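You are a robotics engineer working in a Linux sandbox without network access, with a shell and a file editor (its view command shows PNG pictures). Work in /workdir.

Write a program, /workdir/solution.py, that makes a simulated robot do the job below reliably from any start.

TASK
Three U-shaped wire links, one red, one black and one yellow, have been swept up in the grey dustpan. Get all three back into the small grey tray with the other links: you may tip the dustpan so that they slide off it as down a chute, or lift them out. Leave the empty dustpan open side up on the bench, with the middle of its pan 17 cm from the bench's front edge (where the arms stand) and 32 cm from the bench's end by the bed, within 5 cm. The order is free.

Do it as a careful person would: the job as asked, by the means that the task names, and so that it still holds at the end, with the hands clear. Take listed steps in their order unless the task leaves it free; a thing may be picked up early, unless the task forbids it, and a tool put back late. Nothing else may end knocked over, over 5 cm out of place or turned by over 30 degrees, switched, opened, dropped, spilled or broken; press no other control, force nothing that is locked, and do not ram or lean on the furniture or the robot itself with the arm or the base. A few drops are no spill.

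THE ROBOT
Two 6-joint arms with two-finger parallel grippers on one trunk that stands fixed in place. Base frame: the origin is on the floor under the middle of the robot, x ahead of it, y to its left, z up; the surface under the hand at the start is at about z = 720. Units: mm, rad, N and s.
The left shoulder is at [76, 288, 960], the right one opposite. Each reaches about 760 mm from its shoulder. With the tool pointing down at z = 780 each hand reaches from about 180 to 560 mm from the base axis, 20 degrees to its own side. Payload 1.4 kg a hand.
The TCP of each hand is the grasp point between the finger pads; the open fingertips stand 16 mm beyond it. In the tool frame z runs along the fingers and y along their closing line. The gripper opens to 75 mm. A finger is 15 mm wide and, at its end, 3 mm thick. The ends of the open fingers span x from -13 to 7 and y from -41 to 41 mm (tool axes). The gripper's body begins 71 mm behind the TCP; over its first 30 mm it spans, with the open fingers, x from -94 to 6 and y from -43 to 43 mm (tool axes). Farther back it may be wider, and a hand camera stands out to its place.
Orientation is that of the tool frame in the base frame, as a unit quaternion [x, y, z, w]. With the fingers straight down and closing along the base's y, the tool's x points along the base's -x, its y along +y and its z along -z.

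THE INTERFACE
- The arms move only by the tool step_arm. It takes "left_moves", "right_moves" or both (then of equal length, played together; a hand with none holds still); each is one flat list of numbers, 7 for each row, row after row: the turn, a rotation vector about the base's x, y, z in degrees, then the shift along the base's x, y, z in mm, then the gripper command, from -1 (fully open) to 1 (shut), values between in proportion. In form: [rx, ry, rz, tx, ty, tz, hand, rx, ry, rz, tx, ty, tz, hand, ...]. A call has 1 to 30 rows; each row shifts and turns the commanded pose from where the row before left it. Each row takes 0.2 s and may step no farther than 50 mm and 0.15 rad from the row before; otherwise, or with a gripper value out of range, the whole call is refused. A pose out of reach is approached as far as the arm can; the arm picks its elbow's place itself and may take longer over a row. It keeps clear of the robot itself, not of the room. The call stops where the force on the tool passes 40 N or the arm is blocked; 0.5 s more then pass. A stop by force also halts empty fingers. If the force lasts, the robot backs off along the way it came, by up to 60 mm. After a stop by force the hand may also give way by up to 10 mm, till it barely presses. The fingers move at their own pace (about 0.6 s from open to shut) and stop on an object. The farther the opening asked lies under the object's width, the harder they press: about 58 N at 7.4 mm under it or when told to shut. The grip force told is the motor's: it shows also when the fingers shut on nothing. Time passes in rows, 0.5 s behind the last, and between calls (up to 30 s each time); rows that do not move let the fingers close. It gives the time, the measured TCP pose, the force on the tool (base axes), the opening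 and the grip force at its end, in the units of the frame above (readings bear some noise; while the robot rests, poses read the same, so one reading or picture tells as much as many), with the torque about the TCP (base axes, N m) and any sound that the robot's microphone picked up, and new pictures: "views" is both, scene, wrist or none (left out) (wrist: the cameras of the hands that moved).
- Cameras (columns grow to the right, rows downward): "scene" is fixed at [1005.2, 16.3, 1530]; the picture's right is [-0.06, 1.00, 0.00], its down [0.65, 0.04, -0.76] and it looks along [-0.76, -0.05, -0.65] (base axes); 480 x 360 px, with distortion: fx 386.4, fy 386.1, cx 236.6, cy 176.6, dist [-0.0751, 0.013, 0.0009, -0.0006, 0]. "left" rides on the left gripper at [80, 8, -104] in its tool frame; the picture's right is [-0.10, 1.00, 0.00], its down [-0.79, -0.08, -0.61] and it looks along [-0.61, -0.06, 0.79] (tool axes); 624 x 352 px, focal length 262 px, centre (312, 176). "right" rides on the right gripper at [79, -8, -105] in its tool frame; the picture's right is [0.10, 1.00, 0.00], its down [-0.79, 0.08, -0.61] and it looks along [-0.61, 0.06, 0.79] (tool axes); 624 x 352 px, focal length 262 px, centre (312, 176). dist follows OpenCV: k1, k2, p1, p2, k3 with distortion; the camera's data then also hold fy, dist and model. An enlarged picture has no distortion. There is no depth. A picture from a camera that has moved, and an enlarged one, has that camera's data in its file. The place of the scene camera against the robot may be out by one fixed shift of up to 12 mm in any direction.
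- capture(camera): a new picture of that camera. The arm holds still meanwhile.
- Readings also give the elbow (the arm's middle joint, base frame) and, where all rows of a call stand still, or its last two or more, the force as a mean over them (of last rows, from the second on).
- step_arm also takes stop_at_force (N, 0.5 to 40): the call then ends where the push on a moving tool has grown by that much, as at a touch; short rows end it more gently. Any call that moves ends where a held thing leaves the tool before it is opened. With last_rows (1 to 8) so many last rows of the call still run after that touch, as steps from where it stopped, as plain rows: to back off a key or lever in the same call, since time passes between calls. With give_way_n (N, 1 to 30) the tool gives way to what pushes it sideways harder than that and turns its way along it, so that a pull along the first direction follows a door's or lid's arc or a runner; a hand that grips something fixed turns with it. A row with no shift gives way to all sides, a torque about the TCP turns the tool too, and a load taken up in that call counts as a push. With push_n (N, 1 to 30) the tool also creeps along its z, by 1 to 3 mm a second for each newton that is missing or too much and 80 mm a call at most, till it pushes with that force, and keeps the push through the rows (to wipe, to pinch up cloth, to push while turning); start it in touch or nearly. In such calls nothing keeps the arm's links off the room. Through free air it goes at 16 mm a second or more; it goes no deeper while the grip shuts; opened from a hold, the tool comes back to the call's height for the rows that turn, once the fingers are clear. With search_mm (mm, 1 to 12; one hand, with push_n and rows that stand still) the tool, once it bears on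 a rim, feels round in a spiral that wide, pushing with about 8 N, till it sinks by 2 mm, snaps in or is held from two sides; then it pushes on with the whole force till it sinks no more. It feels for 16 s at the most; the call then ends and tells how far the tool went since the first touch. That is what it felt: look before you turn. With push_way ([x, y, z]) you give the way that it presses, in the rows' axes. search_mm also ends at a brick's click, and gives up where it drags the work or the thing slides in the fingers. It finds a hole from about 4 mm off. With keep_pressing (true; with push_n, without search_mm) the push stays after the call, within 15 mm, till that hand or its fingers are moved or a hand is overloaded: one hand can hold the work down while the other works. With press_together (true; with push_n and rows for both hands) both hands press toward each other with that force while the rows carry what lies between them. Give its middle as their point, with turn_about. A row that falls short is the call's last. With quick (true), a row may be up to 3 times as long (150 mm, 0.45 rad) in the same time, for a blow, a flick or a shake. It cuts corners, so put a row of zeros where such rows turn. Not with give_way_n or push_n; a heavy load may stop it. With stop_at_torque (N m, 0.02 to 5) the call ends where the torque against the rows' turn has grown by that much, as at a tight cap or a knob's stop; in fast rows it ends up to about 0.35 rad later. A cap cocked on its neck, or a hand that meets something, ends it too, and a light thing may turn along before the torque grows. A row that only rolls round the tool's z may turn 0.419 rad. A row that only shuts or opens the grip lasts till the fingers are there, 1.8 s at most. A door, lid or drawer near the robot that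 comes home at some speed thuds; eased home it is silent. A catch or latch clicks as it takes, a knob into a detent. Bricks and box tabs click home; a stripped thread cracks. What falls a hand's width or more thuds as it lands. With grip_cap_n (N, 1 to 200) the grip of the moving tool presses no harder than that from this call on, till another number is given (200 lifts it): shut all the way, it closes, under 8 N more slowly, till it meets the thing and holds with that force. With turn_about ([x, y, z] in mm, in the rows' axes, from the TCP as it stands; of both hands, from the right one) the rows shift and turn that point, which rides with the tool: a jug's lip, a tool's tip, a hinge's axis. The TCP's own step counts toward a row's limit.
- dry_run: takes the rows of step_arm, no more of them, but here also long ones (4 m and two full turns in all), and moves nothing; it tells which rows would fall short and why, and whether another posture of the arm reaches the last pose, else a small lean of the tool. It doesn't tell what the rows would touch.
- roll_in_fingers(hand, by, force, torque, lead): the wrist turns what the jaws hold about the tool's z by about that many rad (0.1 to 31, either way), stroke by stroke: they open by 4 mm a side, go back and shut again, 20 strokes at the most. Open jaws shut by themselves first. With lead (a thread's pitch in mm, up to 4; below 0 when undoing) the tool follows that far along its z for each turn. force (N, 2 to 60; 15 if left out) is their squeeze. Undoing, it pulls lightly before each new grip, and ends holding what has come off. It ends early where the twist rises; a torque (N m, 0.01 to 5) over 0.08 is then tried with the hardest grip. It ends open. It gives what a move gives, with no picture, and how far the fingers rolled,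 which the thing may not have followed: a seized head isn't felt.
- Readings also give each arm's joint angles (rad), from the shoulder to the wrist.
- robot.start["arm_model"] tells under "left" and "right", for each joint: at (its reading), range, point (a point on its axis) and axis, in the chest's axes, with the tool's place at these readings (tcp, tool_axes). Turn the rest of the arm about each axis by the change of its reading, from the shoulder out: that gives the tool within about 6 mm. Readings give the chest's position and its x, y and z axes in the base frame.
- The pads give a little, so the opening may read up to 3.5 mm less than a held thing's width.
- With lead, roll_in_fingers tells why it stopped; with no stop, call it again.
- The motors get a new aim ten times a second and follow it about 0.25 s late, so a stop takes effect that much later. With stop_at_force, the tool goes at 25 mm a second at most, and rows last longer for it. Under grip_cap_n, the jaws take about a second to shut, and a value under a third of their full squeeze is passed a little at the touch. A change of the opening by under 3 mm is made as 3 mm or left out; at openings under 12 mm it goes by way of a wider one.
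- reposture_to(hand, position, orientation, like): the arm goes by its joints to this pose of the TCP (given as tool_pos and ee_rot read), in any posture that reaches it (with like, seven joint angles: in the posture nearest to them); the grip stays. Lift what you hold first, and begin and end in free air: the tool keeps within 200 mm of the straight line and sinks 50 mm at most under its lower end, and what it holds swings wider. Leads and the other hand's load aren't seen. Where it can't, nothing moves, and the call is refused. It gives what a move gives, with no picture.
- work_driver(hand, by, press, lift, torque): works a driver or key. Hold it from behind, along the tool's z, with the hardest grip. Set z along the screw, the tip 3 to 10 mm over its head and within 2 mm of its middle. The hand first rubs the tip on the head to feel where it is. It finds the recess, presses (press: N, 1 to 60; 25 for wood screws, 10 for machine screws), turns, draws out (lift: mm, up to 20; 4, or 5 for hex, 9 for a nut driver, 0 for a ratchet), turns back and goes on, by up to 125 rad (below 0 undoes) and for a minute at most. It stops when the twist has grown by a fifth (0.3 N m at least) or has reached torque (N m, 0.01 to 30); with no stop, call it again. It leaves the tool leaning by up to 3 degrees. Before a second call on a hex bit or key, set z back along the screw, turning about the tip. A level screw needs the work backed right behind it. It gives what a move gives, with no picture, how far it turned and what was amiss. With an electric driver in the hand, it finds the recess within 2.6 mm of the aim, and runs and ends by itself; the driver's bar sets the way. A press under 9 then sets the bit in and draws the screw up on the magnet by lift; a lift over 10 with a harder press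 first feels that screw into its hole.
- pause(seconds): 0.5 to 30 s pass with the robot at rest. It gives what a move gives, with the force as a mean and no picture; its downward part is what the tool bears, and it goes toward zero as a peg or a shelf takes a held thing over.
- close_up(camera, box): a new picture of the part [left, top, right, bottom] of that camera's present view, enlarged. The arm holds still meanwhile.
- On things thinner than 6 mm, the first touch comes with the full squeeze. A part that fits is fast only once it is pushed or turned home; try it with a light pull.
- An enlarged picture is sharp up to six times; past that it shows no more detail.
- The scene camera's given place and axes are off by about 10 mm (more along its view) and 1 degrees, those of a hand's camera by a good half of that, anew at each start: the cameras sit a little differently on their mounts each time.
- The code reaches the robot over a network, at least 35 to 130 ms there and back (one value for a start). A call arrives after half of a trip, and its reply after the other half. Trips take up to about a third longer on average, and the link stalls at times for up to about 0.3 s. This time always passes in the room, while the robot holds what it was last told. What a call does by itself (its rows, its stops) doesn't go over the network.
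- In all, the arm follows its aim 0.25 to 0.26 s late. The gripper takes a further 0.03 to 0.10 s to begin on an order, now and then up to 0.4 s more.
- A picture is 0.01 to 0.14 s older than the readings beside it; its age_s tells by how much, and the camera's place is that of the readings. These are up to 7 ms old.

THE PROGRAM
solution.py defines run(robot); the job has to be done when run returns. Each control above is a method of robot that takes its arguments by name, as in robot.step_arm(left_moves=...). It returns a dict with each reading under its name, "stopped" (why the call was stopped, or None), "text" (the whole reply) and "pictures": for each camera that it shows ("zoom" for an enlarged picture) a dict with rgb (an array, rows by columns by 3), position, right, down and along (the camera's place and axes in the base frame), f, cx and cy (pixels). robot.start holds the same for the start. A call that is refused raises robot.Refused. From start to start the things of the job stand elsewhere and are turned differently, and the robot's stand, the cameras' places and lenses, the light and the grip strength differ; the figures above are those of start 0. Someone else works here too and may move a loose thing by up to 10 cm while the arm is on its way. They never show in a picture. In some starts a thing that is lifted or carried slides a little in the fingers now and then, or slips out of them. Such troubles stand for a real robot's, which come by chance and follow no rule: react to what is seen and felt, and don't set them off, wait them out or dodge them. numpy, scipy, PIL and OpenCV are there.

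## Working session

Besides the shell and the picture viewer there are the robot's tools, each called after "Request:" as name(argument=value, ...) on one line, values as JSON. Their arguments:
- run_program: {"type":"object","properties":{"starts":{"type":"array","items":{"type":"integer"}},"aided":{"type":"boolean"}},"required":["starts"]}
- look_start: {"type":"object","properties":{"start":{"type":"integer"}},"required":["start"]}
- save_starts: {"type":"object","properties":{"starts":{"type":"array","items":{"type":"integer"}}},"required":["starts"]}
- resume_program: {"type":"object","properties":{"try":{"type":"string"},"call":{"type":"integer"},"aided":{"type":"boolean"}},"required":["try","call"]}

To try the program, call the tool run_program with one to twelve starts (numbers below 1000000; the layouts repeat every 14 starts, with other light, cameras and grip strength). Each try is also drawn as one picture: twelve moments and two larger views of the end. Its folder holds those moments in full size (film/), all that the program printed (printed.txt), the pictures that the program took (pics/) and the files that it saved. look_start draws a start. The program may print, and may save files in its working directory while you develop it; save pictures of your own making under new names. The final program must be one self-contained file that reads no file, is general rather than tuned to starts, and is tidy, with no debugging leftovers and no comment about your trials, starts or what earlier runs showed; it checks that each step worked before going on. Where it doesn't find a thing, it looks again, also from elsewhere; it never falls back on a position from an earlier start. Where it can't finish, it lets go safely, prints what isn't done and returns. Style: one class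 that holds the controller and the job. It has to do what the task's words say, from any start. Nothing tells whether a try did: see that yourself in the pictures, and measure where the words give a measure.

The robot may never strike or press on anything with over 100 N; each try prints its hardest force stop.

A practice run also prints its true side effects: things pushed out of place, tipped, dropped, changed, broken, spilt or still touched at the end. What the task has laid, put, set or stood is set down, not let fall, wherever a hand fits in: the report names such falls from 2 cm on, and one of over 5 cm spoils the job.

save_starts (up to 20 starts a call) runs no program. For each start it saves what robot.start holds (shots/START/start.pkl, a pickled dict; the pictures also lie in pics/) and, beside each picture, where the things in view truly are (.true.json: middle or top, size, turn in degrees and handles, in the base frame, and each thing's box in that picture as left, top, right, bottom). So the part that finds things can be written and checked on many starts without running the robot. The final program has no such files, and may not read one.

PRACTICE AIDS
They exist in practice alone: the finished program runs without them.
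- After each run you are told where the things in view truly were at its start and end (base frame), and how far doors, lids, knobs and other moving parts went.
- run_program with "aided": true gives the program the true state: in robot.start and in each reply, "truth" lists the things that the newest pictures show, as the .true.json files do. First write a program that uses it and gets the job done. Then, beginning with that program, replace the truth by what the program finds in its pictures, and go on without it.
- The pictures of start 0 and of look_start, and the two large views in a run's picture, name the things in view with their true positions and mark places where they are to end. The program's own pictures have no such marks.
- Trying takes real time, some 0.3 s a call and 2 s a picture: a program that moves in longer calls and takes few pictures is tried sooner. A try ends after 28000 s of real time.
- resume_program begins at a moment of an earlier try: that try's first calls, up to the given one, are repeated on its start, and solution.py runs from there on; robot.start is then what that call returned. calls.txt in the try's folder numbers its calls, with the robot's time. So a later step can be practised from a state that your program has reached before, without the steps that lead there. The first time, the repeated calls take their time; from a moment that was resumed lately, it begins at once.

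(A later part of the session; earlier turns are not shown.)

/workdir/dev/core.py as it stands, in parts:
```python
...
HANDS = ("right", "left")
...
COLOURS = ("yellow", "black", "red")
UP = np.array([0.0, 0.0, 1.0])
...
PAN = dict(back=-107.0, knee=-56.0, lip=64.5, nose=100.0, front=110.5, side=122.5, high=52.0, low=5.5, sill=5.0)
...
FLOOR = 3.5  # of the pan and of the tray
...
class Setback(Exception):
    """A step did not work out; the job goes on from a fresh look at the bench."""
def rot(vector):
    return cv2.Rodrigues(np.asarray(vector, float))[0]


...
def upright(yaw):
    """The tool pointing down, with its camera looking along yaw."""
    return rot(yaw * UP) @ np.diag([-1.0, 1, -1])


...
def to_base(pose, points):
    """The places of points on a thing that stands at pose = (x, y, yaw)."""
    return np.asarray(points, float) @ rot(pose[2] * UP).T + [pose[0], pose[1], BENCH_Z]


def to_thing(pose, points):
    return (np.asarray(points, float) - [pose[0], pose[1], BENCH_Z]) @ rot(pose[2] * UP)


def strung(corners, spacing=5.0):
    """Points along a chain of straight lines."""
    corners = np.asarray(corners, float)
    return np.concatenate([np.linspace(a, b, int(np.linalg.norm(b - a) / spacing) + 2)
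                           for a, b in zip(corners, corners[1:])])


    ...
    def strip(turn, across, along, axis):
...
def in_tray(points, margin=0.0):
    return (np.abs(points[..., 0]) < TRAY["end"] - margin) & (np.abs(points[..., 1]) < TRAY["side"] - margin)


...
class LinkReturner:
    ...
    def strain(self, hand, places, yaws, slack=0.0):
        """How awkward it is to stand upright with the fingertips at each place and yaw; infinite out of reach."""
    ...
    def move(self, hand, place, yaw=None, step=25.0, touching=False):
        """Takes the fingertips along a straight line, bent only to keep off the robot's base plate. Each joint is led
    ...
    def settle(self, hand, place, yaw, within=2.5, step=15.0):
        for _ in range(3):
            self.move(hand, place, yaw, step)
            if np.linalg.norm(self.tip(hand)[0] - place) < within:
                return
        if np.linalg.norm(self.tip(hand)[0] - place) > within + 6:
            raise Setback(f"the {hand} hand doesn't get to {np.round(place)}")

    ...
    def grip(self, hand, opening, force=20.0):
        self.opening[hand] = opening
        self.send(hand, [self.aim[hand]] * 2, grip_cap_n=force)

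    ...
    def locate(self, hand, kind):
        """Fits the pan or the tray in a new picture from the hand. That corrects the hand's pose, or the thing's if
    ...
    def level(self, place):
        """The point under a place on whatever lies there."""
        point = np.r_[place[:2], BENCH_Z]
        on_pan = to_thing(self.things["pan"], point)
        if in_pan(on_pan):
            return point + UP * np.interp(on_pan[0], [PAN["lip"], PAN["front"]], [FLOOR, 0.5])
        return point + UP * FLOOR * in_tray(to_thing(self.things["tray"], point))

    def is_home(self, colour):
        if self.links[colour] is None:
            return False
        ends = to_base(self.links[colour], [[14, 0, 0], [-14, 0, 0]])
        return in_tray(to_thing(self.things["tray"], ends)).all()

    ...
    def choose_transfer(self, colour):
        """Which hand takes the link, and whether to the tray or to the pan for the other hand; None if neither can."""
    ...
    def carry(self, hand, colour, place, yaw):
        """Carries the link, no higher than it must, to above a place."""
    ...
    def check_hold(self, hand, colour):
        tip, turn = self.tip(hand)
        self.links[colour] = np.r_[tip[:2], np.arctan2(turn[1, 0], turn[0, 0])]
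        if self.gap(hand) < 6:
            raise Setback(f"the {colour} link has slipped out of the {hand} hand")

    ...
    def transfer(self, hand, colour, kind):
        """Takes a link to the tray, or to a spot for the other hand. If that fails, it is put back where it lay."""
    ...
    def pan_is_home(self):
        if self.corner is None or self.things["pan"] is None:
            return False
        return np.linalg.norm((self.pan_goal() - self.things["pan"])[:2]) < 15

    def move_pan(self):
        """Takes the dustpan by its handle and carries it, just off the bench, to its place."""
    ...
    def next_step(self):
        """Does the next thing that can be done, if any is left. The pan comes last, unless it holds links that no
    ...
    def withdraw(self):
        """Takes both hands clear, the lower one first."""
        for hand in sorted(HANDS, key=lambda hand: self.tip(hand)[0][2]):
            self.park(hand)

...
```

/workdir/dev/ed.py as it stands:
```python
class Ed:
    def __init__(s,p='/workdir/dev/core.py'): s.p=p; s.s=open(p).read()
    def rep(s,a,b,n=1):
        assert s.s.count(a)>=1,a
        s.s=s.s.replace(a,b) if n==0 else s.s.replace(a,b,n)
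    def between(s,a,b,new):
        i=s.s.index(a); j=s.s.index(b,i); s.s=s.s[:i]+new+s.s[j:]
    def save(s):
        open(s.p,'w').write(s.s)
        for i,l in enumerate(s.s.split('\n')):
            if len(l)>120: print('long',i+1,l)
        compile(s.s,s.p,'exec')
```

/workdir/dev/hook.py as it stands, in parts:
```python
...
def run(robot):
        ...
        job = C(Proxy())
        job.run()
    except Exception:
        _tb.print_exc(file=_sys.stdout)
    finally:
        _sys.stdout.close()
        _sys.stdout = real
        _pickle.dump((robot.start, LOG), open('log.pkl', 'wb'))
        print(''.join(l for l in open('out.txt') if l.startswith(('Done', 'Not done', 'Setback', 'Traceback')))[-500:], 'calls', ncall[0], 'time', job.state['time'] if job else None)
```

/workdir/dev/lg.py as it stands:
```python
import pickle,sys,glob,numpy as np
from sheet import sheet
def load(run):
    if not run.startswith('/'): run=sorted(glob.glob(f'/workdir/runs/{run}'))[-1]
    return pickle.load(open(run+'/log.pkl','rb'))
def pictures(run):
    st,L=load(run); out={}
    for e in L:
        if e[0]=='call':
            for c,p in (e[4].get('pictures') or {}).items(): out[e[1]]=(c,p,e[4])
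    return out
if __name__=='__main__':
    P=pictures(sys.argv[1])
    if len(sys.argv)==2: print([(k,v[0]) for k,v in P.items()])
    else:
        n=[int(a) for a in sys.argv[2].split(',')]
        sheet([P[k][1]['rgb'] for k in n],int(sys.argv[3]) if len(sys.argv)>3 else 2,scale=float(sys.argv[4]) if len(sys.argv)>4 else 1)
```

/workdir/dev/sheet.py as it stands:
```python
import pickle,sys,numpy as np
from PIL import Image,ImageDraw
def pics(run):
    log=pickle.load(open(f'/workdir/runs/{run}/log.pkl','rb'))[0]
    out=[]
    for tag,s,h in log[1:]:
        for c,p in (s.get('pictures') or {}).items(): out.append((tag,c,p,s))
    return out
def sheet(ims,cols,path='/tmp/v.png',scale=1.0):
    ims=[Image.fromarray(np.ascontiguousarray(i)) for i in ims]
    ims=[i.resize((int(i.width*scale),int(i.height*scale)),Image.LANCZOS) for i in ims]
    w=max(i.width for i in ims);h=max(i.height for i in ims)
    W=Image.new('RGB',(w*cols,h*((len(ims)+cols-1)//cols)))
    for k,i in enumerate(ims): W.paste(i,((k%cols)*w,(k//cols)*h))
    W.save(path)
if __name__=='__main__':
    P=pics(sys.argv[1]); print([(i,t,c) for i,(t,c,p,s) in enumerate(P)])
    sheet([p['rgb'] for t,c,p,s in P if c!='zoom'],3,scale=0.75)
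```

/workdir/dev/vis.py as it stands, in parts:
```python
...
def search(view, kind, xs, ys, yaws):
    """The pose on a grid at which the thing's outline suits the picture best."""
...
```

```bash
cd /workdir/dev; python - <<'E'
from ed import Ed
e=Ed()
e.between('def upright(yaw):','def plate_limit','''def upright(yaw, lean=0.0):
    """The tool pointing down, with its camera looking along yaw; a lean lifts the finger on the camera's left."""
    return rot(yaw * UP) @ rot([lean, 0, 0]) @ np.diag([-1.0, 1, -1])


''')
e.rep("def move(self, hand, place, yaw=None, step=25.0, touching=False):","def move(self, hand, place, yaw=None, step=25.0, touching=False, lean=0.0):")
e.rep("if yaw is None else upright(yaw))","if yaw is None else upright(yaw, lean))")
e.rep("""            return point + UP * np.interp(on_pan[0], [PAN["lip"], PAN["front"]], [FLOOR, 0.5])
""","""            return point + UP * np.interp(on_pan[0], *PAN_PROFILE)
""")
e.rep("FLOOR = 3.5  # of the pan and of the tray\n","""FLOOR = 3.5  # of the pan and of the tray
PAN_PROFILE = [PAN["lip"] - 1, PAN["lip"], PAN["front"]], [FLOOR, 7.0, 0.3]  # the lip is a ramp up to a step down
""")
e.rep("""        for press in (2, 6, 10):
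            self.move(hand, place - press * UP, yaw, step=5, touching=True)
""","""        span = upright(yaw)[:, 1] * (self.opening[hand] / 2 + 2)
        lean = (self.level(place + span) - self.level(place - span))[2] / (self.opening[hand] + 4)
        for press in (2, 6, 10):
            self.move(hand, place - press * UP, yaw, step=5, touching=True, lean=lean)
""")
e.between('    def next_step(self):','    def withdraw(','''    def next_step(self):
        """Does the next thing that can be done, if any is left. The pan comes last, unless the links that are left
        can't be had where it stands."""
        misses = {colour: sum(self.failures[colour, hand] for hand in HANDS) for colour in COLOURS}
        away = [colour for colour in COLOURS if self.links[colour] is not None and not self.is_home(colour)]
        pan_waits = self.corner is not None and not self.pan_is_home()
        for colour in sorted(away, key=misses.get):
            if not (pan_waits and misses[colour] > 2) and (plan := self.choose_transfer(colour)):
                self.transfer(plan[0], colour, plan[1])
                return True
        if pan_waits:
            self.move_pan()
            return True
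        return any(self.links[colour] is None and self.searches[colour] < 2 for colour in COLOURS)

''')
e.save()
E
cat > sab.py <<'E'


# ---------------- sabotage ----------------
_run0 = run
def run(robot):
    C = LinkReturner
    rng = np.random.default_rng(int(abs(robot.start['left_tool_pos'][0] * 1000 + robot.start['right_tool_pos'][1] * 10)) + SEED)
    left = Counter({c: DROPS for c in COLOURS})
    fs, sv = C.find_spot, C.survey

    def find_spot(self, hand, colour, kind):
        if left[colour]:
            for _ in range(200):
                mode = rng.choice(MODES)
                pan, tray = self.things['pan'], self.things['tray']
                if mode == 'lip':
                    place = to_base(pan, [rng.uniform(55, 125), rng.uniform(-70, 70), 0])
                else:
                    a, b = to_base(pan, [60, rng.uniform(-60, 60), 0]), to_base(tray, [*rng.uniform(-35, 35, 2), 0])
                    line = strung([a, b], 1.0)
                    i = np.argmax(in_tray(to_thing(tray, line)))
                    place = line[i - int(rng.uniform(-4, 16))]
                yaw = rng.uniform(0, 2 * np.pi)
                if self.strain(hand, place + 30 * UP, yaw, 0) < 6 and to_thing(self.corner, place)[0] > 30:
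                    break
            else:
                return fs(self, hand, colour, kind)
            left[colour] -= 1
            self.carry(hand, colour, place, yaw)
            if mode != 'lip':
                self.locate(hand, 'tray')
                self.settle(hand, np.r_[place[:2], 756], yaw)
            self.check_hold(hand, colour)
            self.grip(hand, 30.0)
            self.grip(hand, 0.0)
            raise Setback(f'DROP {colour} {mode} pan {np.round(to_thing(pan, place)[:2])} tray {np.round(to_thing(tray, place)[:2])} yaw {yaw:.2f}')
        return fs(self, hand, colour, kind)

    def survey(self):
        sv(self)
        T = {t['name']: t for t in self.robot.capture(camera='scene').get('truth', [])} 
        print('TRUTH', {n.split()[1]: (t.get('middle'), t.get('turn', t.get('turned'))) for n, t in T.items() if n.startswith('narrow') or n == 'grey link tray'})
    C.find_spot, C.survey = find_spot, survey
    _run0(robot)
E
python - <<'E'
import json,glob
f=sorted(glob.glob('/workdir/shots/0/pics/*scene*.true.json'))[0]; d=json.load(open(f)); print(type(d), str(d)[:500])
E
```

```text
<class 'dict'> {'time_s': 0.0, 'things': [{'name': 'narrow red wire link', 'centre': [400.0, -124.0, 725.0], 'size': [33.0, 16.0, 3.0], 'yaw': -90.0, 'tilt': 0, 'foot_top_z': [723.0, 727.0], 'box': [200, 257, 214, 263]}, {'name': 'grey link tray', 'centre': [298.0, 233.0, 731.0], 'size': [170.0, 120.0, 22.0], 'yaw': -137.0, 'tilt': 0, 'foot_top_z': [720.0, 742.0], 'box': [307, 205, 386, 267]}, {'name': 'narrow black wire link', 'centre': [350.0, -104.0, 725.0], 'size': [33.0, 16.0, 3.0], 'yaw': -90.0, 'tilt': 
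```

```bash
cd /workdir/dev; python - <<'E'
from ed import Ed
e=Ed('/workdir/dev/sab.py')
e.between("        T = {t","    C.find_spot, C","""        T = self.robot.capture(camera='scene').get('truth', [])
        T = T['things'] if isinstance(T, dict) else T
        print('TRUTH', ' '.join(f"{t['name'].split()[1]} {[int(v) for v in t['centre']]} y{t['yaw']:.0f} t{t['tilt']};" for t in T if t['name'].startswith('narrow') or t['name'] == 'grey link tray'))
""")
open(e.p,'w').write(e.s)
E
cat > mks.sh <<'E'
#!/bin/bash
cd /workdir; (cat dev/core.py dev/hook.py; echo "SEED, DROPS, MODES = $1, $2, $3"; cat dev/sab.py) > solution.py; python -c "import ast;ast.parse(open('solution.py').read())"
E
chmod +x mks.sh; sed -i "s/if l.startswith(('Done', 'Not done', 'Setback', 'Traceback')))\[-500:\]/if l.startswith(('Done', 'Not done', 'Traceback')))[-500:]/" hook.py; ./mks.sh 1 2 "['lip','rim']"
cat > chs.py <<'E'
import sys,glob,re
for r in sorted(glob.glob('/workdir/runs/'+sys.argv[1]),key=lambda r:int(r.split('start')[-1])):
    print('==',r.split('/')[-1]); cur=None; last=''
    for l in open(r+'/out.txt'):
        l=l.strip()
        if l.startswith('Setback: DROP'): cur=l.split()[2]; print(l[14:],end=' ')
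        elif l.startswith('survey()'):
            last=l
        elif l.startswith('TRUTH') and cur:
            m=re.search(cur+r" \[.*?;",l); s=re.search(cur+r": (None|\[.*?\])",last)
            print('=>',m[0][len(cur):] if m else 'hidden','seen',s[1],re.search(r"#\d+",last)[0]); cur=None
        elif l.startswith(('Setback','Not done','Done','Traceback','> search','> look','The dustpan')): print('   ',l[:100])
E
```

```text
(no output)
```

Request:
run_program(starts=[5,6,7,8], aided=true)

```text
start 5: the program ran to its end; ended at 402 s after 228 calls; force stops 0; side effects: none; picture: runs/015_start5/film.png
truly, at the start (base frame, mm): narrow red wire link middle [400.0, -74.0, 725.0], turned -90.0 degrees; grey link tray middle [350.0, 225.0, 731.0], turned -96.0 degrees; narrow black wire link middle [350.0, -54.0, 725.0], turned -90.0 degrees; narrow yellow wire link middle [300.0, -74.0, 725.0], turned -90.0 degrees; dustpan middle [350.0, -118.0, 752.0], turned 90.0 degrees; bench front top [300.0, 50.0, 720.0], turned -90.0 degrees; wide orange wire link middle [313.0, 170.0, 725.0], turned 29.0 degrees; wide grey wire link middle [317.0, 222.0, 725.0], turned 6.0 degrees; wide white wire link middle [323.0, 274.0, 725.0], turned -17.0 degrees; charging cable plug middle [458.0, 211.0, 723.0], turned -78.0 degrees; breaker lever middle [588.0, 101.0, 779.0], turned to -22.0 degrees (shut -22.0, open 22.0); 8 cm straight yellow wire middle [570.0, -185.0, 732.0]; yellow feed lead middle [626.0, 113.0, 780.0]; green rocker switch middle [600.0, 9.0, 765.0], turned to -8.0 degrees (shut -8.0, open 8.0); white charging cable middle [451.0, 399.0, 749.0]; 8 cm gently bent dark blue wire middle [614.0, -181.0, 731.0]
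truly, at the end (base frame, mm): narrow red wire link middle [367.0, 235.0, 725.0], turned -28.0 degrees; grey link tray middle [349.0, 226.0, 731.0], turned -106.0 degrees; narrow black wire link middle [395.0, 261.0, 725.0], turned -5.0 degrees; narrow yellow wire link middle [358.0, 198.0, 725.0], turned -26.0 degrees; dustpan middle [336.0, -239.0, 752.0], turned 90.0 degrees; bench front top [300.0, 50.0, 720.0], turned -90.0 degrees; wide white wire link middle [329.0, 279.0, 725.0], turned -25.0 degrees; wide grey wire link middle [317.0, 228.0, 725.0], turned -2.0 degrees; wide orange wire link middle [305.0, 177.0, 725.0], turned 21.0 degrees; white charging cable middle [451.0, 399.0, 749.0]; charging cable plug middle [458.0, 211.0, 723.0], turned -78.0 degrees; white charger middle [490.0, 519.0, 771.0], turned -77.0 degrees; empty blister pack middle [553.0, 392.0, 725.0], turned -28.0 degrees; power strip middle [478.0, 572.0, 735.0], turned -77.0 degrees; black lamp cord middle [296.0, 651.0, 738.0]; black plug middle [471.0, 601.0, 759.0], turned -77.0 degrees
truly, parts that move: breaker lever turns from -22 (shut) to 22 (open) degrees: -22 at the start, -22 to -22 on the way, -22 at the end; green rocker switch turns from -8 (shut) to 8 (open) degrees: -8 at the start, -8 to -8 on the way, -8 at the end; long-nose pliers handle turns from 0 (shut) to 32 (open) degrees: 4 at the start, 4 to 4 on the way, 4 at the end; power strip switch turns from -10 (shut) to 10 (open) degrees: 10 at the start, 10 to 10 on the way, 10 at the end; combination pliers handle turns from 0 (shut) to 32 (open) degrees: 0 at the start, 0 to 0 on the way, 0 at the end
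Done: the three links lie in the tray and the dustpan stands in its place.
 calls 228 time 398.3

start 6: the program ran to its end; ended at 463 s after 252 calls; force stops 0; side effects: none; picture: runs/015_start6/film.png
truly, at the start (base frame, mm): narrow red wire link middle [350.0, -73.0, 725.0], turned -90.0 degrees; grey link tray middle [289.0, 128.0, 731.0], turned 1.0 degrees; narrow black wire link middle [300.0, -54.0, 725.0], turned -90.0 degrees; narrow yellow wire link middle [250.0, -73.0, 725.0], turned -90.0 degrees; dustpan middle [300.0, -118.0, 752.0], turned 90.0 degrees; bench front top [250.0, 50.0, 720.0], turned -90.0 degrees; wide white wire link middle [243.0, 95.0, 725.0], turned 80.0 degrees; wide grey wire link middle [296.0, 96.0, 725.0], turned 103.0 degrees; wide orange wire link middle [348.0, 97.0, 725.0], turned 126.0 degrees; 8 cm straight yellow wire middle [520.0, -185.0, 732.0]; large cross-head screwdriver middle [622.0, -334.0, 733.0], turned 2.0 degrees; 8 cm gently bent dark blue wire middle [564.0, -181.0, 731.0]; combination pliers middle [612.0, -230.0, 737.0], turned -7.0 degrees; combination pliers handle middle [605.0, -215.0, 737.0], turned to 0.0 degrees (shut 0.0, open 32.0); 11 cm hooked dark blue wire middle [608.0, -186.0, 734.0]; 7 cm J-shaped black wire middle [598.0, -163.0, 735.0]
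truly, at the end (base frame, mm): narrow red wire link middle [263.0, 142.0, 725.0], turned -95.0 degrees; grey link tray middle [289.0, 129.0, 731.0], turned 1.0 degrees; narrow black wire link middle [301.0, 145.0, 725.0], turned -92.0 degrees; narrow yellow wire link middle [337.0, 147.0, 725.0], turned -90.0 degrees; dustpan middle [283.0, -244.0, 752.0], turned 90.0 degrees; bench front top [250.0, 50.0, 720.0], turned -90.0 degrees; white charging cable middle [401.0, 399.0, 749.0]; charging cable plug middle [408.0, 212.0, 723.0], turned -78.0 degrees; white charger middle [440.0, 519.0, 771.0], turned -77.0 degrees; empty blister pack middle [502.0, 392.0, 725.0], turned -28.0 degrees; 8 cm straight yellow wire middle [520.0, -185.0, 732.0]; wide grey wire link middle [296.0, 96.0, 725.0], turned 103.0 degrees; wide orange wire link middle [348.0, 98.0, 725.0], turned 126.0 degrees; wide white wire link middle [243.0, 95.0, 725.0], turned 80.0 degrees; power strip middle [428.0, 572.0, 735.0], turned -77.0 degrees; black plug middle [421.0, 601.0, 759.0], turned -77.0 degrees
truly, parts that move: combination pliers handle turns from 0 (shut) to 32 (open) degrees: 0 at the start, 0 to 0 on the way, 0 at the end; breaker lever turns from -22 (shut) to 22 (open) degrees: -22 at the start, -22 to -22 on the way, -22 at the end; green rocker switch turns from -8 (shut) to 8 (open) degrees: -8 at the start, -8 to -8 on the way, -8 at the end; long-nose pliers handle turns from 0 (shut) to 32 (open) degrees: 4 at the start, 4 to 4 on the way, 4 at the end
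Done: the three links lie in the tray and the dustpan stands in its place.
 calls 252 time 459.1

start 7: the program ran to its end; ended at 744 s after 463 calls; force stops 0; side effects: none; picture: runs/015_start7/film.png
truly, at the start (base frame, mm): narrow red wire link middle [400.0, -24.0, 725.0], turned -90.0 degrees; grey link tray middle [332.0, 282.0, 731.0], turned 9.0 degrees; narrow black wire link middle [350.0, -4.0, 725.0], turned -90.0 degrees; narrow yellow wire link middle [300.0, -24.0, 725.0], turned -90.0 degrees; dustpan middle [350.0, -68.0, 752.0], turned 90.0 degrees; bench front top [300.0, 100.0, 720.0], turned -90.0 degrees; wide white wire link middle [291.0, 243.0, 725.0], turned 88.0 degrees; wide grey wire link middle [343.0, 251.0, 725.0], turned 111.0 degrees; wide orange wire link middle [395.0, 260.0, 725.0], turned 134.0 degrees; charging cable plug middle [458.0, 261.0, 723.0], turned -78.0 degrees; breaker lever middle [588.0, 151.0, 779.0], turned to -22.0 degrees (shut -22.0, open 22.0); 8 cm straight yellow wire middle [570.0, -135.0, 732.0]; green rocker switch middle [600.0, 59.0, 765.0], turned to -8.0 degrees (shut -8.0, open 8.0); yellow feed lead middle [626.0, 163.0, 780.0]; red switch lead middle [608.0, 88.0, 752.0]; 8 cm gently bent dark blue wire middle [614.0, -131.0, 731.0]
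truly, at the end (base frame, mm): narrow red wire link middle [304.0, 320.0, 725.0], turned 30.0 degrees; grey link tray middle [318.0, 299.0, 731.0], turned 10.0 degrees; narrow black wire link middle [344.0, 326.0, 725.0], turned 164.0 degrees; narrow yellow wire link middle [272.0, 256.0, 728.0], turned -49.0 degrees; dustpan middle [340.0, -186.0, 752.0], turned 91.0 degrees; bench front top [300.0, 100.0, 720.0], turned -90.0 degrees; wide white wire link middle [268.0, 257.0, 725.0], turned 93.0 degrees; wide grey wire link middle [328.0, 281.0, 725.0], turned 115.0 degrees; wide orange wire link middle [388.0, 305.0, 725.0], turned 102.0 degrees; charging cable plug middle [458.0, 261.0, 723.0], turned -78.0 degrees; white charging cable middle [451.0, 449.0, 749.0]; feed lead breaker end middle [575.0, 184.0, 755.0], turned -82.0 degrees; white charger middle [490.0, 569.0, 771.0], turned -77.0 degrees; empty blister pack middle [553.0, 442.0, 725.0], turned -28.0 degrees; breaker lever middle [588.0, 151.0, 779.0], turned to -22.0 degrees (shut -22.0, open 22.0); large cross-head screwdriver middle [671.0, -284.0, 733.0], turned 2.0 degrees
truly, parts that move: breaker lever turns from -22 (shut) to 22 (open) degrees: -22 at the start, -22 to -22 on the way, -22 at the end; green rocker switch turns from -8 (shut) to 8 (open) degrees: -8 at the start, -8 to -8 on the way, -8 at the end; long-nose pliers handle turns from 0 (shut) to 32 (open) degrees: 4 at the start, 4 to 4 on the way, 4 at the end; combination pliers handle turns from 0 (shut) to 32 (open) degrees: 0 at the start, 0 to 0 on the way, 0 at the end
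Done: the three links lie in the tray and the dustpan stands in its place.
 calls 463 time 741.1

start 8: the program ran to its end; ended at 432 s after 232 calls; force stops 0; side effects: none; picture: runs/015_start8/film.png
truly, at the start (base frame, mm): narrow red wire link middle [450.0, -73.0, 725.0], turned -90.0 degrees; grey link tray middle [329.0, 199.0, 731.0], turned 47.0 degrees; narrow black wire link middle [400.0, -54.0, 725.0], turned -90.0 degrees; narrow yellow wire link middle [350.0, -73.0, 725.0], turned -90.0 degrees; dustpan middle [400.0, -118.0, 752.0], turned 90.0 degrees; bench front top [350.0, 50.0, 720.0], turned -90.0 degrees; wide white wire link middle [322.0, 143.0, 725.0], turned 127.0 degrees; wide grey wire link middle [357.0, 182.0, 725.0], turned 149.0 degrees; 8 cm straight yellow wire middle [620.0, -185.0, 732.0]; wide orange wire link middle [392.0, 221.0, 725.0], turned 172.0 degrees; right bench drawer middle [443.0, -179.0, 618.0], slid to 0.0 (shut 0.0, open 340.0); 8 cm gently bent dark blue wire middle [664.0, -181.0, 731.0]; large cross-head screwdriver middle [722.0, -334.0, 733.0], turned 2.0 degrees; charging cable plug middle [508.0, 212.0, 723.0], turned -78.0 degrees; 7 cm J-shaped black wire middle [698.0, -163.0, 735.0]; combination pliers middle [712.0, -230.0, 737.0], turned -7.0 degrees
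truly, at the end (base frame, mm): narrow red wire link middle [284.0, 168.0, 725.0], turned 47.0 degrees; grey link tray middle [329.0, 199.0, 731.0], turned 47.0 degrees; narrow black wire link middle [310.0, 198.0, 725.0], turned -121.0 degrees; narrow yellow wire link middle [343.0, 239.0, 725.0], turned -134.0 degrees; dustpan middle [387.0, -239.0, 752.0], turned 90.0 degrees; bench front top [350.0, 50.0, 720.0], turned -90.0 degrees; wide orange wire link middle [392.0, 221.0, 725.0], turned 172.0 degrees; wide grey wire link middle [357.0, 182.0, 725.0], turned 149.0 degrees; wide white wire link middle [322.0, 143.0, 725.0], turned 126.0 degrees; white charging cable middle [501.0, 399.0, 749.0]; charging cable plug middle [508.0, 212.0, 723.0], turned -78.0 degrees; black lamp cord middle [346.0, 651.0, 738.0]; white charger middle [540.0, 519.0, 771.0], turned -77.0 degrees; right bench drawer middle [443.0, -179.0, 618.0], slid to 0.0 (shut 0.0, open 340.0); black plug middle [521.0, 601.0, 759.0], turned -77.0 degrees; power strip middle [528.0, 572.0, 735.0], turned -77.0 degrees
truly, parts that move: right bench drawer slides from 0 (shut) to 340 (open) mm: 0 at the start, 0 to 0 on the way, 0 at the end; breaker lever turns from -22 (shut) to 22 (open) degrees: -22 at the start, -22 to -22 on the way, -22 at the end; green rocker switch turns from -8 (shut) to 8 (open) degrees: -8 at the start, -8 to -8 on the way, -8 at the end; left bench drawer slides from 0 (shut) to 340 (open) mm: 0 at the start, 0 to 0 on the way, 0 at the end; long-nose pliers handle turns from 0 (shut) to 32 (open) degrees: 4 at the start, 4 to 4 on the way, 4 at the end; combination pliers handle turns from 0 (shut) to 32 (open) degrees: 0 at the start, 0 to 0 on the way, 0 at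 the end
Done: the three links lie in the tray and the dustpan stands in its place.
 calls 232 time 428.5
```

```bash
cd /workdir; python dev/chs.py '015_*'
```

```text
== 015_start5
yellow lip pan [111. -70.] tray [-163.  -89.] yaw 0.78. =>  [409, 50, 723] y47 t8; seen [303.1 -88.5 1.573] #6
yellow rim pan [202.  26.] tray [-83.  14.] yaw 6.22. =>  [331, 144, 736] y-19 t41; seen [416.1 36.6 3.907] #31
black lip pan [111.  20.] tray [-172.  -15.] yaw 3.78. =>  [326, 50, 723] y-144 t6; seen [356.1 -67.4 1.579] #75
black rim pan [188. -20.] tray [-89. -38.] yaw 4.12. =>  [393, 116, 721] y-3 t180; seen [336.3 36.3 0.524] #98
red lip pan [93. 18.] tray [-187.  -38.] yaw 1.88. =>  [340, 32, 725] y-70 t10; seen [406.1 -87.7 1.554] #145
red lip pan [105. -37.] tray [-161.  -89.] yaw 5.48. =>  [385, 51, 723] y-45 t6; seen [344.4 17.6 1.688] #170
    The dustpan goes to its place.
    Done: the three links lie in the tray and the dustpan stands in its place.
== 015_start6
yellow rim pan [114. -16.] tray [ 27. -71.] yaw 4.96. =>  [320, 52, 723] y-71 t5; seen [223.1 -92.2 1.584] #6
yellow rim pan [111.   7.] tray [  5. -73.] yaw 4.46. =>  [291, 49, 723] y-123 t7; seen [295.3 32.8 1.840] #31
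black rim pan [121.  -4.] tray [ 16. -64.] yaw 4.88. =>  [314, 49, 723] y-126 t7; seen [274.0 -71.4 1.578] #72
black lip pan [100. -66.] tray [ 77. -86.] yaw 4.59. =>  [365, 39, 724] y-105 t10; seen [290.3 29.8 0.785] #93
red lip pan [ 67. -33.] tray [  44. -118.] yaw 0.11. =>  [330, 8, 728] y7 t14; seen [324.6 -92.4 1.577] #133
red rim pan [114. -36.] tray [ 49. -71.] yaw 4.22. =>  [330, 54, 722] y-126 t176; seen [302.2 -10.2 3.270] #152
    Setback: the left hand doesn't see the red link.
    The dustpan goes to its place.
    Done: the three links lie in the tray and the dustpan stands in its place.
== 015_start7
yellow lip pan [ 82. -29.] tray [  17. -208.] yaw 1.04. =>  [380, 74, 727] y60 t10; seen [291.7 -10.3 1.561] #6
yellow lip pan [86. 46.] tray [ -56. -192.] yaw 5.18. =>  [298, 85, 725] y118 t10; seen [371.1 85.7 4.056] #30
black lip pan [ 77. -18.] tray [   8. -212.] yaw 4.50. =>  [368, 65, 728] y-103 t10; seen [344.2 9.0 1.563] #72
black rim pan [222.  17.] tray [ -3. -63.] yaw 4.48. =>  [334, 205, 721] y-155 t0; seen [359.4 77.0 1.107] #92
    Setback: the left hand doesn't get to [330. 218. 732.].
red lip pan [ 68. -44.] tray [  32. -225.] yaw 5.21. =>  [392, 57, 729] y-60 t10; seen [394.4 -12.0 1.555] #129
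red rim pan [216.  28.] tray [-15. -67.] yaw 0.41. =>  [333, 211, 723] y13 t13; seen [381.6 70.0 1.846] #148
    Setback: the left hand doesn't see the tray.
    Setback: the left hand doesn't see the black link.
    Setback: the left hand doesn't see the tray.
    Setback: the left hand doesn't see the black link.
    Setback: the left hand doesn't see the tray.
    The dustpan goes to its place.
    Setback: the left hand doesn't get to [339. 218. 732.].
    Setback: the left hand doesn't get to [322. 212. 732.].
    Setback: the left hand doesn't get to [334. 218. 732.].
    Setback: the left hand doesn't get to [322. 213. 732.].
    Setback: the left hand doesn't get to [340. 218. 732.].
    Setback: the left hand doesn't get to [322. 213. 732.].
    Setback: the black link has slipped out of the left hand.
    Done: the three links lie in the tray and the dustpan stands in its place.
== 015_start8
yellow lip pan [69. 26.] tray [-107. -157.] yaw 0.04. =>  [368, 15, 728] y-177 t10; seen [382.4 -77.1 1.574] #6
yellow lip pan [ 83. -14.] tray [ -70. -177.] yaw 5.19. =>  [420, 34, 725] y123 t10; seen [399.3 11.9 0.053] #34
black lip pan [102. -21.] tray [ -52. -170.] yaw 2.45. =>  [427, 43, 723] y-38 t9; seen [432.5 -58.5 1.551] #80
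black rim pan [159.  67.] tray [-70. -66.] yaw 5.36. =>  [367, 82, 721] y109 t0; seen [461.7 39.6 2.399] #100
red rim pan [162.  70.] tray [-70. -63.] yaw 5.95. =>  [336, 68, 721] y-91 t180; seen [482.7 -79.5 1.571] #147
red lip pan [100.  29.] tray [ -87. -135.] yaw 0.64. =>  [374, 47, 723] y35 t171; seen [373.4 63.8 1.555] #170
    The dustpan goes to its place.
    Done: the three links lie in the tray and the dustpan stands in its place.
```

```bash
cd /workdir; awk '/DROP black rim/{f=1} f{print}' runs/015_start7/out.txt | grep -v "^ fit\|^ find_link\|grip\|calib\|275.0 320.0\|765.0\|815.0" | cut -c1-175 | head -64
```

```text
Setback: DROP black rim pan [222.  17.] tray [ -3. -63.] yaw 4.48.
> survey() #111
TRUTH red [401, -24, 725] y-90 t0; link [332, 282, 731] y9 t0; black [334, 205, 721] y-155 t0; yellow [368, 320, 725] y104 t0;
survey() -> None {pan: [346.4 5.939 1.559], tray: [326.3 290.9 0.148]} {yellow: [362.3 328.9 4.977], black: [334.3 214.9 0.394], red: [394.4 -12.1 1.556]} corner [166.0 -433.7
The left hand takes the black link to the tray.
> pick(left, black) #115
 move(left, [337.0 216.1 825.0], 0.39) -> None err [ 0.2 -1.6 -0.3] F [-5.8  2.1  0.4] gap 22.0 t 223.1 #116
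  fit tray {pose: [323.8 291.6 0.142], change: [-0.007 -0.009 -0.862], share: 1.00, merit: 64.88, spread: [3.782 2.749 0.012 0.030 0.021 3.817]}
 locate(left, tray) -> (<view>, True) shift [-5.480 12.4 -0.191] twist [-0.9  0.8  1.7] #117
 move(left, [330.0 218.2 750.0], 0.43) -> None err [-3.   0.4 -1.8] F [ 0.  -0.2  1.6] gap 22.0 t 226.2 #118
  fit tray {pose: [326.4 292.5 0.150], change: [0.004 0.000 0.927], share: 1.00, merit: 76.74, spread: [0.295 0.398 0.005 0.010 0.007 1.301]}
 locate(left, tray) -> (<view>, True) shift [-5.810 10.8 0.736] twist [-0.7  0.8  1.6] #119
 move(left, [330.0 218.1 732.0], 0.41, 15.00) -> None err [-1.5 -0.8  8.6] F [-2.9  0.2  9. ] gap 22.0 t 228.5 #120
 move(left, [330.0 218.1 732.0], 0.41, 15.00) -> None err [-1.7 -0.6  8.6] F [ 0.7 -1.3  9.4] gap 22.0 t 229.9 #121
 move(left, [330.0 218.1 732.0], 0.41, 15.00) -> None err [-1.7 -0.6  8.5] F [ 0.  -1.  10.2] gap 22.0 t 231.1 #122
Setback: the left hand doesn't get to [330. 218. 732.].
> survey() #125
TRUTH red [401, -24, 725] y-90 t0; link [332, 282, 731] y9 t0; black [334, 205, 721] y-155 t0; yellow [368, 320, 725] y104 t0;
survey() -> None {pan: [346.4 5.952 1.559], tray: [326.2 291.0 0.147]} {yellow: [362.2 329.0 4.974], black: [334.2 215.0 0.395], red: [394.4 -12.0 1.555]} corner [166.0 -433.7
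The left hand takes the red link to the tray.
> pick(left, red) #129
 move(left, [394.4 -9.0 828.5], 4.70) -> None err [-0.3  0.1 -1.1] F [-9.5 10.1 -0.3] gap 36.0 t 245.8 #130
  fit pan {pose: [345.7 -4.753 1.553], change: [-0.003 0.010 0.429], share: 1.00, merit: 131.38, spread: [1.517 0.862 0.005 0.007 0.012 1.311]}
 locate(left, pan) -> (<view>, True) shift [-5.135 21.8 1.166] twist [-0.9  1.3  1.9] #131
 move(left, [395.4 -9.0 753.5], 4.69) -> None err [-1.4 -0.2 -1.4] F [-1.5  1.5  1.2] gap 36.0 t 248.8 #132
  fit pan {pose: [346.1 6.481 1.566], change: [0.004 0.002 0.177], share: 1.00, merit: 58.89, spread: [0.936 0.451 0.007 0.009 0.011 1.207]}
 locate(left, pan) -> (<view>, True) shift [-5.033 20.9 1.342] twist [-0.6  1.4  1.5] #133
 move(left, [395.4 -10.0 735.5], 4.70, 15.00) -> None err [0.7 1.3 0.4] F [-0.5  0.4  1.6] gap 36.0 t 251.2 #134
 move(left, [395.4 -10.0 721.5], 4.70) -> None err [-1.1 -0.3  6.2] F [-3.7  4.1  3.8] gap 36.0 t 252.8 #135
pick(left, red) -> ([395.4 -10.0 723.5], 4.70) #136
> find_spot(left, red, tray) #136
 move(left, [393.0 -10.6 737.5]) -> None err [ 1.  -0.4 -0.6] F [ 0.5 -1.8 -2.3] gap 15.3 t 256.6 #137
 move(left, [391.2 73.0 737.5], 5.21) -> None err [-2.3  1.5 -0.6] F [ 0.1 -0.1 -1. ] gap 15.3 t 258.9 #138
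Setback: DROP red lip pan [ 68. -44.] tray [  32. -225.] yaw 5.21.
> survey() #144
TRUTH red [392, 57, 729] y-60 t10; link [332, 282, 731] y9 t0; black [334, 205, 721] y-155 t0; yellow [368, 320, 725] y104 t0;
survey() -> None {pan: [346.6 5.953 1.559], tray: [326.2 291.0 0.147]} {yellow: [362.2 329.0 4.972], black: [334.2 215.0 0.393], red: [381.6 70.0 1.846]} corner [166.0 -433.7 
The left hand takes the red link to the tray.
> pick(left, red) #148
 move(left, [380.8 72.8 831.6], 4.99) -> None err [ 1.2 -0.6  0.6] F [ 4.6 -3.9  1.6] gap 36.0 t 279.2 #149
  fit pan {pose: [347.0 5.482 1.553], change: [-0.008 -0.003 0.050], share: 0.99, merit: 170.89, spread: [1.211 0.532 0.004 0.005 0.008 0.717]}
 locate(left, pan) -> (<view>, True) shift [-5.802 21.6 1.392] twist [-1.1  1.3  1.9] #150
 move(left, [386.2 73.6 756.5], 5.20) -> None err [-3.2  2.9 -1.3] F [-5.6  3.8  2.9] gap 36.0 t 282.3 #151
  fit pan {pose: [347.8 8.4 1.568], change: [-0.006 0.002 0.268], share: 0.99, merit: 87.76, spread: [1.545 0.236 0.006 0.014 0.013 1.149]}
 locate(left, pan) -> (<view>, True) shift [-6.318 18.8 1.660] twist [-1.4  1.4  1.3] #152
 move(left, [387.2 73.6 738.5], 5.22, 15.00) -> None err [ 0.9 -1.7  1.5] F [-3.1  2.7  0.5] gap 36.0 t 284.7 #153
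 move(left, [387.2 73.6 724.5], 5.22) -> None err [-0.  -0.5  4.8] F [ 1.8 -0.4  2.9] gap 36.0 t 286.5 #154
pick(left, red) -> ([387.2 73.6 726.5], 5.22) #155
> find_spot(left, red, tray) #155
 move(left, [387.5 71.6 756.0]) -> None err [ 0.2 -0.3 -1.2] F [ 0.1  0.4 -2.6] gap 15.3 t 290.6 #156
 move(left, [321.7 222.5 756.0], 0.41) -> None err [ 0.2 -0.6  1.1] F [ 5.  -2.3 -2. ] gap 15.3 t 295.4 #157
  fit tray {pose: [328.8 299.2 0.147], change: [-0.007 -0.017 1.783], share: 1.00, merit: 69.41, spread: [0.466 0.794 0.006 0.029 0.009 3.817]}
 locate(left, tray) -> (<view>, True) shift [-8.9 10.6 3.443] twist [-1.8  0.4  1.3] #158
 move(left, [321.7 222.5 756.0], 0.41, 15.00) -> None err [ 2.  -1.1  0.7] F [-2.8  0.1  0.7] gap 15.3 t 297.5 #159
Setback: DROP red rim pan [216.  28.] tray [-15. -67.] yaw 0.41.
> survey() #165
TRUTH red [333, 211, 723] y13 t13; link [332, 282, 731] y9 t0; black [334, 205, 721] y-155 t0; yellow [368, 320, 725] y104 t0;
survey() -> None {pan: [347.2 6.865 1.556], tray: [326.3 291.1 0.147]} {yellow: [362.3 329.1 4.978], black: [334.3 216.1 0.279], red: [322.3 219.1 0.323]} corner [166.0 -433.7
The left hand takes the red link to the tray.
> pick(left, red) #171
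 move(left, [325.2 220.0 825.0], 0.32) -> None err [ 0.6 -0.4  0.2] F [-5.6  3.3  1.5] gap 22.0 t 316.5 #172
  fit tray {pose: [324.2 287.3 0.141], change: [-0.005 -0.002 -1.566], share: 1.00, merit: 68.04, spread: [2.427 1.539 0.008 0.014 0.013 1.467]}
 locate(left, tray) -> (<view>, True) shift [-6.313 14.4 1.877] twist [-2.1  0.3  1.7] #173
 move(left, [323.4 221.6 750.0], 6.46) -> None err [-2.9  1.2 -2.1] F [ 1.8 -0.3  1.4] gap 36.0 t 319.4 #174
```

```bash
cd /workdir; awk '/DROP red rim/{f=1} f{print}' runs/015_start7/out.txt | grep -v "^ fit\|^ find_link\|calib\|275.0 320.0\|765.0\|815.0" | cut -c1-165 | sed -n '11,50p'; cd dev; python lg.py 015_start7 | grep -oP "\((1[7-9]\d|2[0-2]\d), 'left'\)" | tr -d '\n'
```

```text
 move(left, [323.4 221.6 750.0], 6.46) -> None err [-2.9  1.2 -2.1] F [ 1.8 -0.3  1.4] gap 36.0 t 319.4 #174
  fit tray {pose: [328.0 293.5 0.150], change: [0.007 -0.000 1.215], share: 1.00, merit: 76.53, spread: [0.354 0.377 0.006 0.014 0.007 1.794]}
 locate(left, tray) -> (<view>, True) shift [-8.1 12.0 3.091] twist [-1.7  0.3  1.6] #175
 move(left, [322.4 220.5 732.0], 6.49, 15.00) -> None err [-2.2  0.6 -0.5] F [-0.6 -0.8  2. ] gap 36.0 t 321.8 #176
 move(left, [322.4 220.5 718.0], 6.49) -> None err [-0.6 -0.3  6.1] F [-2.7  2.6  6.6] gap 35.9 t 323.4 #177
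 grip(left, 0.00, 16.00) -> None gap 20.4 force 12.4 #178
pick(left, red) -> ([322.4 220.5 720.0], 6.49) #178
> find_spot(left, red, tray) #178
 move(left, [321.5 220.6 756.0]) -> None err [ 1.8 -0.9 -1.1] F [ 0.8  0.8 -3.9] gap 18.2 t 331.1 #179
 move(left, [329.1 306.6 756.0], 0.26) -> None err [-1.2 -0.6 -0.6] F [ 3.7 -0.3 -1.2] gap 18.2 t 333.1 #180
  fit tray None
  fit tray None
 locate(left, tray) -> (<view>, False) shift [-8.1 12.0 3.091] twist [-1.7  0.3  1.6] #181
 move(left, [326.3 291.1 755.5], 0.26) -> None err [-1.2 -0.  -0.6] F [-0.7  1.4 -2.5] gap 18.2 t 335.6 #182
  fit tray None
  fit tray None
 locate(left, tray) -> (<view>, False) shift [-8.1 12.0 3.091] twist [-1.7  0.3  1.6] #183
 move(left, [329.1 306.6 754.9], 0.26) -> None err [ 0.7  0.5 -0.4] F [-2.4 -0.9 -0.7] gap 18.2 t 338.1 #184
  fit tray None
  fit tray None
 locate(left, tray) -> (<view>, False) shift [-8.1 12.0 3.091] twist [-1.7  0.3  1.6] #185
 move(left, [326.3 291.1 754.5], 0.26) -> None err [-0.3 -0.7  0.3] F [ 3.2  1.3 -2.5] gap 18.2 t 340.7 #186
  fit tray None
  fit tray None
 locate(left, tray) -> (<view>, False) shift [-8.1 12.0 3.091] twist [-1.7  0.3  1.6] #187
 move(left, [329.1 306.6 754.9], 0.26) -> None err [0.7 0.5 0.7] F [-1.  -0.4  0.8] gap 18.2 t 343.1 #188
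  fit tray None
  fit tray None
 locate(left, tray) -> (<view>, False) shift [-8.1 12.0 3.091] twist [-1.7  0.3  1.6] #189
> set_down(left, red, [322.4 220.5 720.0], 6.49) #189
 move(left, [322.4 220.5 756.0], 6.49) -> None err [ 0.9 -1.  -0.5] F [-3.7  3.   0.7] gap 18.2 t 346.1 #190
 move(left, [322.4 220.5 755.5], 6.49, 15.00) -> None err [-0.9  0.4 -0.3] F [ 3.3 -0.8 -1.8] gap 18.2 t 347.3 #191
 move(left, [322.4 220.5 730.0], 6.49) -> None err [-1.3  1.3 -1.2] F [ 0.1 -0.3  1. ] gap 18.2 t 349.1 #192
 grip(left, 25.00) -> None gap 25.2 force 0.1 #193
set_down(left, red, [322.4 220.5 720.0], 6.49) -> None #193
Setback: the left hand doesn't see the tray.
> survey() #196
TRUTH red [337, 210, 725] y12 t4; link [329, 278, 731] y12 t0; black [341, 210, 721] y-174 t0; yellow [364, 327, 725] y100 t0;
survey() -> None {pan: [347.3 6.777 1.556], tray: [324.1 287.4 0.203]} {yellow: [359.1 335.4 4.888], black: [341.1 218.4 0.227], red: [331.1 219.4 3.320]} corner [16
The left hand takes the black link to the tray.
(173, 'left')(175, 'left')(181, 'left')(183, 'left')(185, 'left')(187, 'left')(189, 'left')(202, 'left')(209, 'left')(211, 'left')(219, 'left')(221, 'left')(223, 'left')(225, 'left')(227, 'left')
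```

```bash
cd /workdir/dev; python lg.py 015_start7 175,181,183,209 2 0.9
```

```text
(no output)
```

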